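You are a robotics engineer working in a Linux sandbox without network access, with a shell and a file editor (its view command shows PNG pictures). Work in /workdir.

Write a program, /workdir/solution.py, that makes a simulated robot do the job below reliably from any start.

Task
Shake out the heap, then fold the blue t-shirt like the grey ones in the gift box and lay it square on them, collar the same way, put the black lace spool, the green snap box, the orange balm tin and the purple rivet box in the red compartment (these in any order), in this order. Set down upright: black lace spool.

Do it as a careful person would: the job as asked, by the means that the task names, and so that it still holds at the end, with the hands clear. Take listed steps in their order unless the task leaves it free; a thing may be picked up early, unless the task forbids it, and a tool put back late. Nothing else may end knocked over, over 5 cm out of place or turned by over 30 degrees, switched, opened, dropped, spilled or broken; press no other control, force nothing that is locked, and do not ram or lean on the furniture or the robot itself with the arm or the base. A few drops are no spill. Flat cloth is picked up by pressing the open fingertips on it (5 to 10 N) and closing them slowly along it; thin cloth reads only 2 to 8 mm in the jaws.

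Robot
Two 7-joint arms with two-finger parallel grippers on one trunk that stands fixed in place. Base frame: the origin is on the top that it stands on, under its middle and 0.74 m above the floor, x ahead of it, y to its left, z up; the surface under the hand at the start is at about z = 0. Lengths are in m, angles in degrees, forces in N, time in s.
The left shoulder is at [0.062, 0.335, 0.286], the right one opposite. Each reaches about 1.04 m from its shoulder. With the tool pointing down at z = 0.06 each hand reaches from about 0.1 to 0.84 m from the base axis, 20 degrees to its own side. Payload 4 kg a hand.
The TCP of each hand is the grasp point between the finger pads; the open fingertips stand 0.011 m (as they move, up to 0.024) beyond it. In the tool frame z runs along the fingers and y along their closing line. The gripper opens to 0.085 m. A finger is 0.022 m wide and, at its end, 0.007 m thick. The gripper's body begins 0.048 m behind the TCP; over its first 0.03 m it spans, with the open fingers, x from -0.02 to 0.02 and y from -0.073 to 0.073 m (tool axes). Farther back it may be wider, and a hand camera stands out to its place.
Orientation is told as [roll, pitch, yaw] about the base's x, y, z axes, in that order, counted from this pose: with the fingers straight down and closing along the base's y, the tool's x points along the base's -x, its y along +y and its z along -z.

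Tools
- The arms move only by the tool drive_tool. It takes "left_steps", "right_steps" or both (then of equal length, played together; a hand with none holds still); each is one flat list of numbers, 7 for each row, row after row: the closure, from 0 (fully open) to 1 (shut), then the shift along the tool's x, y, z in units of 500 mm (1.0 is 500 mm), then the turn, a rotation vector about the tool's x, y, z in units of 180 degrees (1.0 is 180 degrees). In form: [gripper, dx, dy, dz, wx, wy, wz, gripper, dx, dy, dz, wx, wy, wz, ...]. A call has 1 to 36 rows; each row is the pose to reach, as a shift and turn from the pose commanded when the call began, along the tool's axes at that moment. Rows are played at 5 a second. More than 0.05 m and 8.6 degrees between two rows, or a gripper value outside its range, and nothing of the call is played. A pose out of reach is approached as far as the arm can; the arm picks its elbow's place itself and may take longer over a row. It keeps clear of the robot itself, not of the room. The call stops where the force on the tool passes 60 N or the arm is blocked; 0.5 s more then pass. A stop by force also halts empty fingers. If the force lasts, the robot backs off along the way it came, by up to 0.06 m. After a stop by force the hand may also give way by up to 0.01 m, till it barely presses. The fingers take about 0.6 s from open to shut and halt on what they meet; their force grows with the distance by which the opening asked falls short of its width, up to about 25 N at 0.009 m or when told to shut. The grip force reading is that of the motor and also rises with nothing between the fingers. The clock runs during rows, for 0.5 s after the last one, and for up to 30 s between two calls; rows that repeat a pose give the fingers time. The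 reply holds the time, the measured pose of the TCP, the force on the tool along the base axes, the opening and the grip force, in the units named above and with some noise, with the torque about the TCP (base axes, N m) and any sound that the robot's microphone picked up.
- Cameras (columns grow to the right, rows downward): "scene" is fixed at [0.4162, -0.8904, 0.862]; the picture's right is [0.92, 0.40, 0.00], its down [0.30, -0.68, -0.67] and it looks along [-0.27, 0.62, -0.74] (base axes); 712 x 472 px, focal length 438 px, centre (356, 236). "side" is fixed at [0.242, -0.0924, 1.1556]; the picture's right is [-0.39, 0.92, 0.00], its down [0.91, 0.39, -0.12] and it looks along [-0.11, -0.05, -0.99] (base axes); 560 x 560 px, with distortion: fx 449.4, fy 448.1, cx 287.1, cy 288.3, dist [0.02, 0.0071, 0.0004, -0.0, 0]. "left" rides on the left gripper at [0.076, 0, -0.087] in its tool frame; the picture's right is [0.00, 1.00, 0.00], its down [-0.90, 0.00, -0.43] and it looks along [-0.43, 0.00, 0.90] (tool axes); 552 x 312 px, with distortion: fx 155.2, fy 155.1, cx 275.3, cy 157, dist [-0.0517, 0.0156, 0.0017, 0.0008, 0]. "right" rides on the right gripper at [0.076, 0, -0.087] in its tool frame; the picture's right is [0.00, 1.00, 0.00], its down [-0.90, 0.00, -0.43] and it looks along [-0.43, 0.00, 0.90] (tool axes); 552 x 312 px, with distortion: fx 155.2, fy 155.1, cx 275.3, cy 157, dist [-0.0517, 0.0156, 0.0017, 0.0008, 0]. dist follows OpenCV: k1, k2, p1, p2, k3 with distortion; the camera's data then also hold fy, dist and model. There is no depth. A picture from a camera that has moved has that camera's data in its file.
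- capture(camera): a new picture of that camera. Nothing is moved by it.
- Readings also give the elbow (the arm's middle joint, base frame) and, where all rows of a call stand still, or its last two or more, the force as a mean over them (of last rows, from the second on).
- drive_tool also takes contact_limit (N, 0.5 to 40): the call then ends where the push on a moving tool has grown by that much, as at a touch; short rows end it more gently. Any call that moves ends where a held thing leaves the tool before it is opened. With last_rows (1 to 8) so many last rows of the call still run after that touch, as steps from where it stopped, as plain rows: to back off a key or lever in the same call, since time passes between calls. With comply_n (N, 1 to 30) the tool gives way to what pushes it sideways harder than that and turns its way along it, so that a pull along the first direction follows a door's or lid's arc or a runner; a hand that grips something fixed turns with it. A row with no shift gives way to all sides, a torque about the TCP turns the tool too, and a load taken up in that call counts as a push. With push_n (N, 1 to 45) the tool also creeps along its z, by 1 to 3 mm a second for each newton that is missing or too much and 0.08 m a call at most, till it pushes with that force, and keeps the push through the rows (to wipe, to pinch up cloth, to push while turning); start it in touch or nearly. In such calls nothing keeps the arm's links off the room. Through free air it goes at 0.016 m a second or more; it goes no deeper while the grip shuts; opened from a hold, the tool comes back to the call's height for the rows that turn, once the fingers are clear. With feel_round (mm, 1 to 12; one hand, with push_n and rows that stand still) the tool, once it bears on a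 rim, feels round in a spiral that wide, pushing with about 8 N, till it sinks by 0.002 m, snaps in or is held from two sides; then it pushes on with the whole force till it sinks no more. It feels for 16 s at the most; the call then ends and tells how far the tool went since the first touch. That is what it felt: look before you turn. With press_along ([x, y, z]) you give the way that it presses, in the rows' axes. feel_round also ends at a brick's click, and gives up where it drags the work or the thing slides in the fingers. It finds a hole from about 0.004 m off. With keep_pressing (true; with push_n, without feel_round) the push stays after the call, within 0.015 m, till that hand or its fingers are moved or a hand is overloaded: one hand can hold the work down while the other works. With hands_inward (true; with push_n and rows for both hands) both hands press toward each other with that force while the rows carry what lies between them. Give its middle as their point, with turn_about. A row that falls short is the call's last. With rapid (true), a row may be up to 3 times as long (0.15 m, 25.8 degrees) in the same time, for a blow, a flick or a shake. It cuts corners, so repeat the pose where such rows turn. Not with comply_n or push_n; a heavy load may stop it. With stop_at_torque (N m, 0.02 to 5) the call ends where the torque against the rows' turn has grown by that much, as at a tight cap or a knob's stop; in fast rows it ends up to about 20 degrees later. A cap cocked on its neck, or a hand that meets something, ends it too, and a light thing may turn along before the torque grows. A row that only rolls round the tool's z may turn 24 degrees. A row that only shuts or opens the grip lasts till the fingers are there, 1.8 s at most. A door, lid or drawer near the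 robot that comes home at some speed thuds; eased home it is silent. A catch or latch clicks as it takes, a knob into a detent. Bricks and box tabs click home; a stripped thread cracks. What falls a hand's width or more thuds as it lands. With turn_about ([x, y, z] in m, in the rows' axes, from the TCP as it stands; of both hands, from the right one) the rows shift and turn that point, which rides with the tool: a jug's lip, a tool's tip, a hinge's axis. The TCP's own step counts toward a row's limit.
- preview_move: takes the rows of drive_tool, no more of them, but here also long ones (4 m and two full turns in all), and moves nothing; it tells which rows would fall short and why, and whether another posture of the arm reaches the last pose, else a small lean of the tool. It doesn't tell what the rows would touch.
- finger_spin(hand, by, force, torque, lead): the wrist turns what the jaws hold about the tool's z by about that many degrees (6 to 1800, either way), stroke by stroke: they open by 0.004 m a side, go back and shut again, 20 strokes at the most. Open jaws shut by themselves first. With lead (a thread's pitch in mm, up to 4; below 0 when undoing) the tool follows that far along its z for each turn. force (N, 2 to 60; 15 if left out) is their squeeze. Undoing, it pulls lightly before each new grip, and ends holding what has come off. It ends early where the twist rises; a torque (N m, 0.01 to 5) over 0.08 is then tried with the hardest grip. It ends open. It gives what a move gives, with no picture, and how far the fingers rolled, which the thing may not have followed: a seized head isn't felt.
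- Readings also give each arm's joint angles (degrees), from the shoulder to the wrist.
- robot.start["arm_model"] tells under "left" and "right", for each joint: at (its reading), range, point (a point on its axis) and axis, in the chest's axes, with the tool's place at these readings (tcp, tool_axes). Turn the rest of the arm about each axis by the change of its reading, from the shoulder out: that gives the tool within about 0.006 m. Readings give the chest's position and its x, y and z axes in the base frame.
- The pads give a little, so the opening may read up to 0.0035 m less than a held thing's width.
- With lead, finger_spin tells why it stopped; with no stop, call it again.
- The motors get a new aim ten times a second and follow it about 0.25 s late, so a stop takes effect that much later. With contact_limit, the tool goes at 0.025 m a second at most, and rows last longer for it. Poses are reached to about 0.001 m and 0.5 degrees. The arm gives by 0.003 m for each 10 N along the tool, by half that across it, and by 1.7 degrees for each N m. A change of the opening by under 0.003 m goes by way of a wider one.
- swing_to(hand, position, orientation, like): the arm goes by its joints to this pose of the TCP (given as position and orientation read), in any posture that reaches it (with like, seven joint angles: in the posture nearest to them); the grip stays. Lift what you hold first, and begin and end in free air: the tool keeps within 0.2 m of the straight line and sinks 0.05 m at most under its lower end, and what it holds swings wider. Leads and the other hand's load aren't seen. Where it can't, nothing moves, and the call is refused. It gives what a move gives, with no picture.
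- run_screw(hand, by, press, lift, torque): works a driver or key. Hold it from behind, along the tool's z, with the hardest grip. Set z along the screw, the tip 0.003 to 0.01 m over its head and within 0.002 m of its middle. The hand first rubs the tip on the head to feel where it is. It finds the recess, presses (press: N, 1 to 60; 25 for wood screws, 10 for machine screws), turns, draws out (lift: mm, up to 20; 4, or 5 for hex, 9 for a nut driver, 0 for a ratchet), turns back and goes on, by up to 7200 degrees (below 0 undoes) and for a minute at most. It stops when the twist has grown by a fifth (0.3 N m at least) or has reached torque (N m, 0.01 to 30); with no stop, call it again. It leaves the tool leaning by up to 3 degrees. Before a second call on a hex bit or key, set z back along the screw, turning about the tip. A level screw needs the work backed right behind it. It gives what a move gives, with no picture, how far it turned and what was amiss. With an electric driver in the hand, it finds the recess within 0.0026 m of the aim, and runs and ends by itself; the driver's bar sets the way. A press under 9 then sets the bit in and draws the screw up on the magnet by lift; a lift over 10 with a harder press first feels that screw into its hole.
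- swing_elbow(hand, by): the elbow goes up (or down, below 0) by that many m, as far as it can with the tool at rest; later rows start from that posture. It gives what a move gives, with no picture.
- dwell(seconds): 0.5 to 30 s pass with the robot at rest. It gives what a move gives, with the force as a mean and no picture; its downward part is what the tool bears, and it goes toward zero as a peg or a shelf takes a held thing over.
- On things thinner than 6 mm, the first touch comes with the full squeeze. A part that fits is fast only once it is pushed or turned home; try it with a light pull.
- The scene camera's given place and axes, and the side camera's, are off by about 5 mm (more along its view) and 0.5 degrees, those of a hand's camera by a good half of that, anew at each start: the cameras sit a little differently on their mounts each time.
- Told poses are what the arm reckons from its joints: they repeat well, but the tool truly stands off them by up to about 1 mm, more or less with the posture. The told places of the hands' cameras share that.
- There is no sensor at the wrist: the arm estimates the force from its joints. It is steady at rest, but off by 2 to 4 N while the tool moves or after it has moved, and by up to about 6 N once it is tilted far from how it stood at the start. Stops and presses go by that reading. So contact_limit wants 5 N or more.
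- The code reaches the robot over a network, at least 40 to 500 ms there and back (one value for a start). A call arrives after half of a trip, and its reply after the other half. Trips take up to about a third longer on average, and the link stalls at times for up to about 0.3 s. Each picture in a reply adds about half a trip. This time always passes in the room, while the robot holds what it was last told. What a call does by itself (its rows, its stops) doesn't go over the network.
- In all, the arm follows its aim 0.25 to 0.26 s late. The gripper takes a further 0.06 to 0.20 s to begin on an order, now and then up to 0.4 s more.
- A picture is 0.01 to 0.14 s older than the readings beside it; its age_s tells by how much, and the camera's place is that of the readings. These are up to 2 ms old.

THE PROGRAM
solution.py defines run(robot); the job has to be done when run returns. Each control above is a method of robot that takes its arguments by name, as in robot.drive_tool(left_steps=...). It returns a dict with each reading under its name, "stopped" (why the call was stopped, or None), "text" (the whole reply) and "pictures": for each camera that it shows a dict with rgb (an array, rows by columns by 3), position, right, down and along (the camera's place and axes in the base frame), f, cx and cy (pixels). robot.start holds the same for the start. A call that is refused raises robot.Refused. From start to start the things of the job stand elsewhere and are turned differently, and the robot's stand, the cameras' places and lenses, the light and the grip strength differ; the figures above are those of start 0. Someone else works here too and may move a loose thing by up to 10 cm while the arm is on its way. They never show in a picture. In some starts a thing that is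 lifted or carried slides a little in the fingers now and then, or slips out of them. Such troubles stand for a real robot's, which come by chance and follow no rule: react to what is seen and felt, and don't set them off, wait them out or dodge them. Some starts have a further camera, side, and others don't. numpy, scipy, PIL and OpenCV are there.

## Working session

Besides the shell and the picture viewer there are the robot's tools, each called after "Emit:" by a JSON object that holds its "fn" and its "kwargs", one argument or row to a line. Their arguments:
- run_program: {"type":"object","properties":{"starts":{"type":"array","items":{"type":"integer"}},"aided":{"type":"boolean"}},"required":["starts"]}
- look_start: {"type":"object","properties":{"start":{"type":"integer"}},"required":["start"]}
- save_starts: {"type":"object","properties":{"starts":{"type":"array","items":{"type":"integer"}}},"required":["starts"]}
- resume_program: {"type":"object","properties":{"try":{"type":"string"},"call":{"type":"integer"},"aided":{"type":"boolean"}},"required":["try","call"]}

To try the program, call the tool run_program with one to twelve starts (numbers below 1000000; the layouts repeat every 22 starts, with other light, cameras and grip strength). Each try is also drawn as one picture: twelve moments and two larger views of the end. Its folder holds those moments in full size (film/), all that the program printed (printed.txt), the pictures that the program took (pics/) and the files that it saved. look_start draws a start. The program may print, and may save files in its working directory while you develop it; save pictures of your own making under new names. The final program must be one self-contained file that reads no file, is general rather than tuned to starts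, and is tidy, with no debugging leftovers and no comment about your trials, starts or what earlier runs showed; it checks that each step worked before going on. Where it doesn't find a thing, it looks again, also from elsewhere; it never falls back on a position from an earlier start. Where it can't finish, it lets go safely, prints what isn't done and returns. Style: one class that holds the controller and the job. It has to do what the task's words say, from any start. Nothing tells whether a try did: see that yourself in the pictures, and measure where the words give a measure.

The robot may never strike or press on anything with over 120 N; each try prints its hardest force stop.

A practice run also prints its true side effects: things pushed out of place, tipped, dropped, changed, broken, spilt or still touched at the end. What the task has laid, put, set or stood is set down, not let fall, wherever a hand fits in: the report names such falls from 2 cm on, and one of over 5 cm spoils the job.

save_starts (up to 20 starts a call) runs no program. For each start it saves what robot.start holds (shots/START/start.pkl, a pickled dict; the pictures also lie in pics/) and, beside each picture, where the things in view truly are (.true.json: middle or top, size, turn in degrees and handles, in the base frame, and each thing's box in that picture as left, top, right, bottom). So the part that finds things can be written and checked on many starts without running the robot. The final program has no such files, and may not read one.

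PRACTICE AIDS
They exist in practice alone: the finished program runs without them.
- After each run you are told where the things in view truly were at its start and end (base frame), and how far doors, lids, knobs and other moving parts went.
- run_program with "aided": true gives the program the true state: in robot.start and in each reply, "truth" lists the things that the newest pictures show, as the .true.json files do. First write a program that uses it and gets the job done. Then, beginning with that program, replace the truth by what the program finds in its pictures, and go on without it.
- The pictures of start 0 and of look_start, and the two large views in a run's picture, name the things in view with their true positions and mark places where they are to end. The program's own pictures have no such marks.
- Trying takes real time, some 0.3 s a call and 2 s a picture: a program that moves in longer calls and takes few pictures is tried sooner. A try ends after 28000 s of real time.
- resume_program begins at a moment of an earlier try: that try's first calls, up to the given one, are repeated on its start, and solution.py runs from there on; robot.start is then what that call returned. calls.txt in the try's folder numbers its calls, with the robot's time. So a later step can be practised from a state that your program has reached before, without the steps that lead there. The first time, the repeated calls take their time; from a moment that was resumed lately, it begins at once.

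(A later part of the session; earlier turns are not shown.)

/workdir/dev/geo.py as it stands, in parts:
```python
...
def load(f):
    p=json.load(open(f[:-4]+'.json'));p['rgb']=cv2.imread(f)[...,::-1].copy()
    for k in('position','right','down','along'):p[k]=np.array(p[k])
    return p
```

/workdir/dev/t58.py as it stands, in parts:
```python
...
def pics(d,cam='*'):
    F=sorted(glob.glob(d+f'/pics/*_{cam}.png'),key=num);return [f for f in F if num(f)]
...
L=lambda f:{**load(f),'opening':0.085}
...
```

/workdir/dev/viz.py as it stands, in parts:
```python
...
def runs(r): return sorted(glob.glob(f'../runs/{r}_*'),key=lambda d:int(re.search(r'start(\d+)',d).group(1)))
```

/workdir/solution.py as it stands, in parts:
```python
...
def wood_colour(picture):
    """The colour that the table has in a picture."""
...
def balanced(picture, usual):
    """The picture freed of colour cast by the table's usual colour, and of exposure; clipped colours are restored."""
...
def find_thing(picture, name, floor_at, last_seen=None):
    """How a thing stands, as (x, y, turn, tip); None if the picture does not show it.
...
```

View /workdir/dev/m1.png

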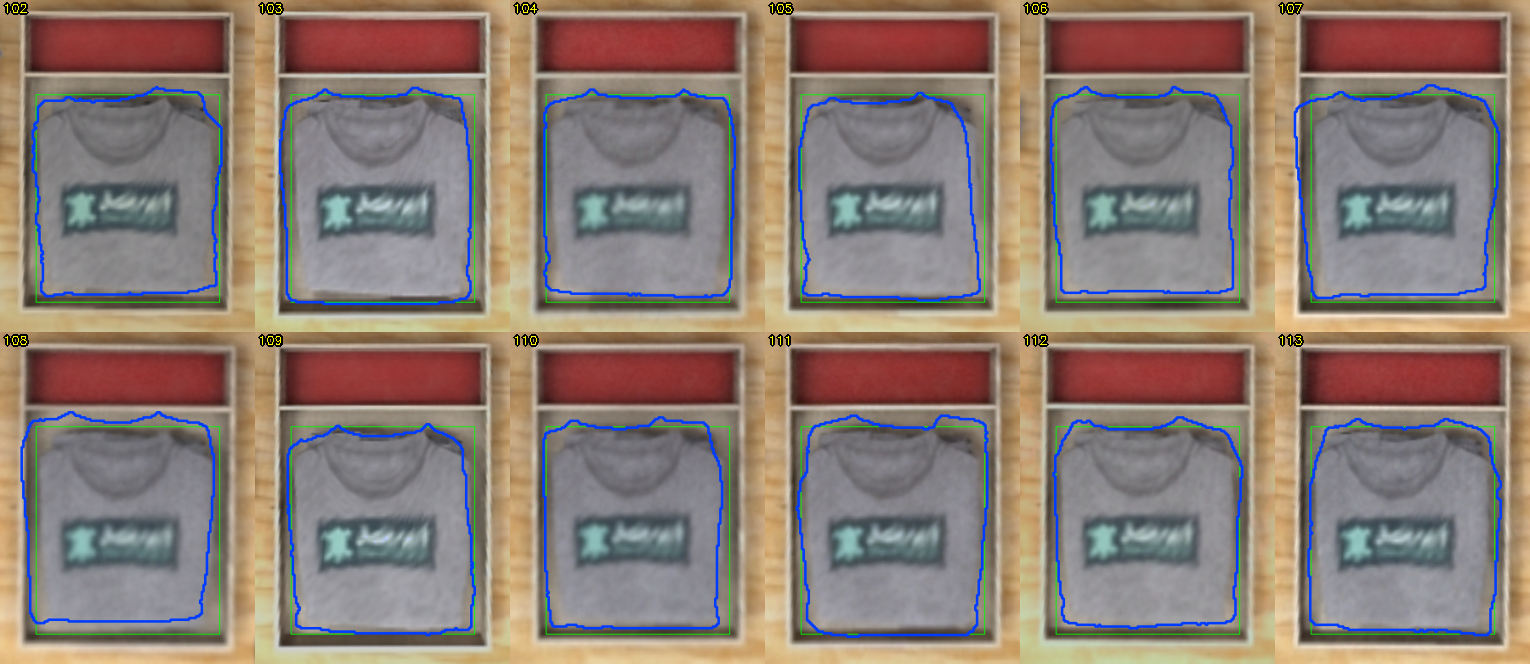

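```bash
cd /workdir/dev; cat > t64.py <<'E'
from t58 import *
for d in runs('016')+runs('017'):
    F=pics(d,'right');pos=[json.load(open(f[:-3]+'json'))['position'] for f in F];us=C.wood_colour(L(F[0]))
    J=[i for i,p in enumerate(pos) if p[1]<-0.45 and 0.37<p[2]<0.42];ev=[]
    for f,p in list(zip(F,pos))[J[-1]:]:
        if p[2]<0.215 and (p[1]<0.1 or p[0]>0.45) and '017' in d:
            b=C.balanced(L(f),us)
            for n in C.THINGS:
                s=C.find_thing(b,n,lambda xy:0.0)
                if s is not None and np.linalg.norm(s[:2]-p[:2])<0.13: ev.append(f'{n[0]}({s[0]:.2f},{s[1]:.2f},{s[3]:.0f})')
    print(d.split('start')[1],'lays',len(J),*ev,end=' | ')
E
python3 t64.py; echo; cd ..; cmp solution.py runs/017_start113/solution.py && echo same; grep -nE "#" solution.py | grep -v -- "-----" | cut -c1-150; grep -nE "print\(|open\(|truth|import " solution.py
```

```text
90 lays 1 | 91 lays 1 | 92 lays 1 | 93 lays 1 | 94 lays 2 | 95 lays 1 | 96 lays 1 | 97 lays 1 | 98 lays 2 | 99 lays 1 | 100 lays 2 | 101 lays 1 | 102 lays 1 | 103 lays 1 b(0.46,-0.20,0) g(0.32,-0.58,0) | 104 lays 1 | 105 lays 1 g(0.44,-0.37,0) g(0.45,-0.20,0) | 106 lays 1 | 107 lays 1 b(0.49,-0.20,0) | 108 lays 1 | 109 lays 1 | 110 lays 1 | 111 lays 1 | 112 lays 1 | 113 lays 1 o(0.50,-0.58,90) | 
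same
18:# The robot.
26:# The fixed furniture, and the map that plan views are drawn on; bounds are (x from, x to, y from, y to).
36:# Working places within easy reach: for the flat shirt, for the gift box, for a new grip, and to search from.
42:# The pattern of the flat shirt: first coordinate toward the collar, second across.
52:# Folding and laying.
53:BITE = 0.024  # how far inside an edge the cloth is pinched
54:FOLD_TILT = 45  # lean of the fingers as they lay a flap down
55:NARROWER, TAPER = 0.002, 0.036  # the side creases lie inside the pile's width, more so toward the hem
56:SETTLING = np.array([0.009, 0.002, 1.0])  # how the hanging shirt shifts and turns as it is laid down
58:SIZE_LEEWAY, EDGE_LEEWAY, JUT = 0.021, 0.024, 0.015  # how far a neat shirt may differ from the pile, and stick out
59:SPREADINGS = 15  # attempts at getting the shirt flat in one round
60:ROUNDS = (0.8, 0.8, 0.8, 0.9, 1.0, 3.0)  # untidiness that each round accepts; up to 1 is neat
62:# The small things as convex parts round their middles, each with its paint, and their slots along the compartment.
7:import contextlib
8:import functools
9:import itertools
10:import math
12:import cv2
13:import numpy as np
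14:from scipy import ndimage, optimize
15:from scipy.spatial import cKDTree
16:from scipy.spatial.transform import Rotation
1005:            print(f"A step failed: {reason}")
1557:                print(f"Not done: the {name} is not packed as asked.")
```

```bash
cd /workdir && cmp solution.py dev/final_017.py && echo identical && python3 -m py_compile solution.py && echo compiles && wc -l solution.py && grep -nE "truth|open\(|imwrite|imread|pickle|np\.save|np\.load" solution.py; grep -nE "^class |^def " solution.py | head -40
```

```text
identical
compiles
1561 solution.py
81:class Trouble(Exception):
88:def unit(v):
93:def direction(angle):
97:def bearing(v):
101:def near(angle, reference, period=360.0):
106:def pose(xy, z, heading, lean=(0.0, 0.0)):
111:def raised(p, by):
115:def tool_axes(p):
120:def pose_of(place, axes, heading):
127:def tilted(p, lean):
133:def closure_for(opening):
137:def tip_length(closure):
142:def by_tips(p, closure=1.0):
149:def overstep(p):
161:def turned(points, angle):
166:def local(points, frame):
171:def placed(points, frame):
176:def cell_places(cells):
180:def at(grid, places):
186:def inside(xy, bounds):
190:def outline(mask):
195:def along_edges(polygon, spacing):
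201:def largest_part(mask):
206:def cut(polygon, normal, offset):
218:def area(polygon):
222:def filled(polygons):
230:def hull_mask(points):
234:def extent(points, axis, at, band=0.004):
240:def squared(mask, turn):
257:def project(picture, points):
270:def sample(picture, points):
276:def plan_view(picture, z):
281:def tones(rgb):
287:def coloured(rgb, name):
305:def wood_colour(picture):
315:def balanced(picture, usual):
327:def clear_view(picture, u, v):
336:def mosaic(pictures, z):
351:def shirt_mask(view, tray):
364:def print_mask(view, mask, contrast):
```

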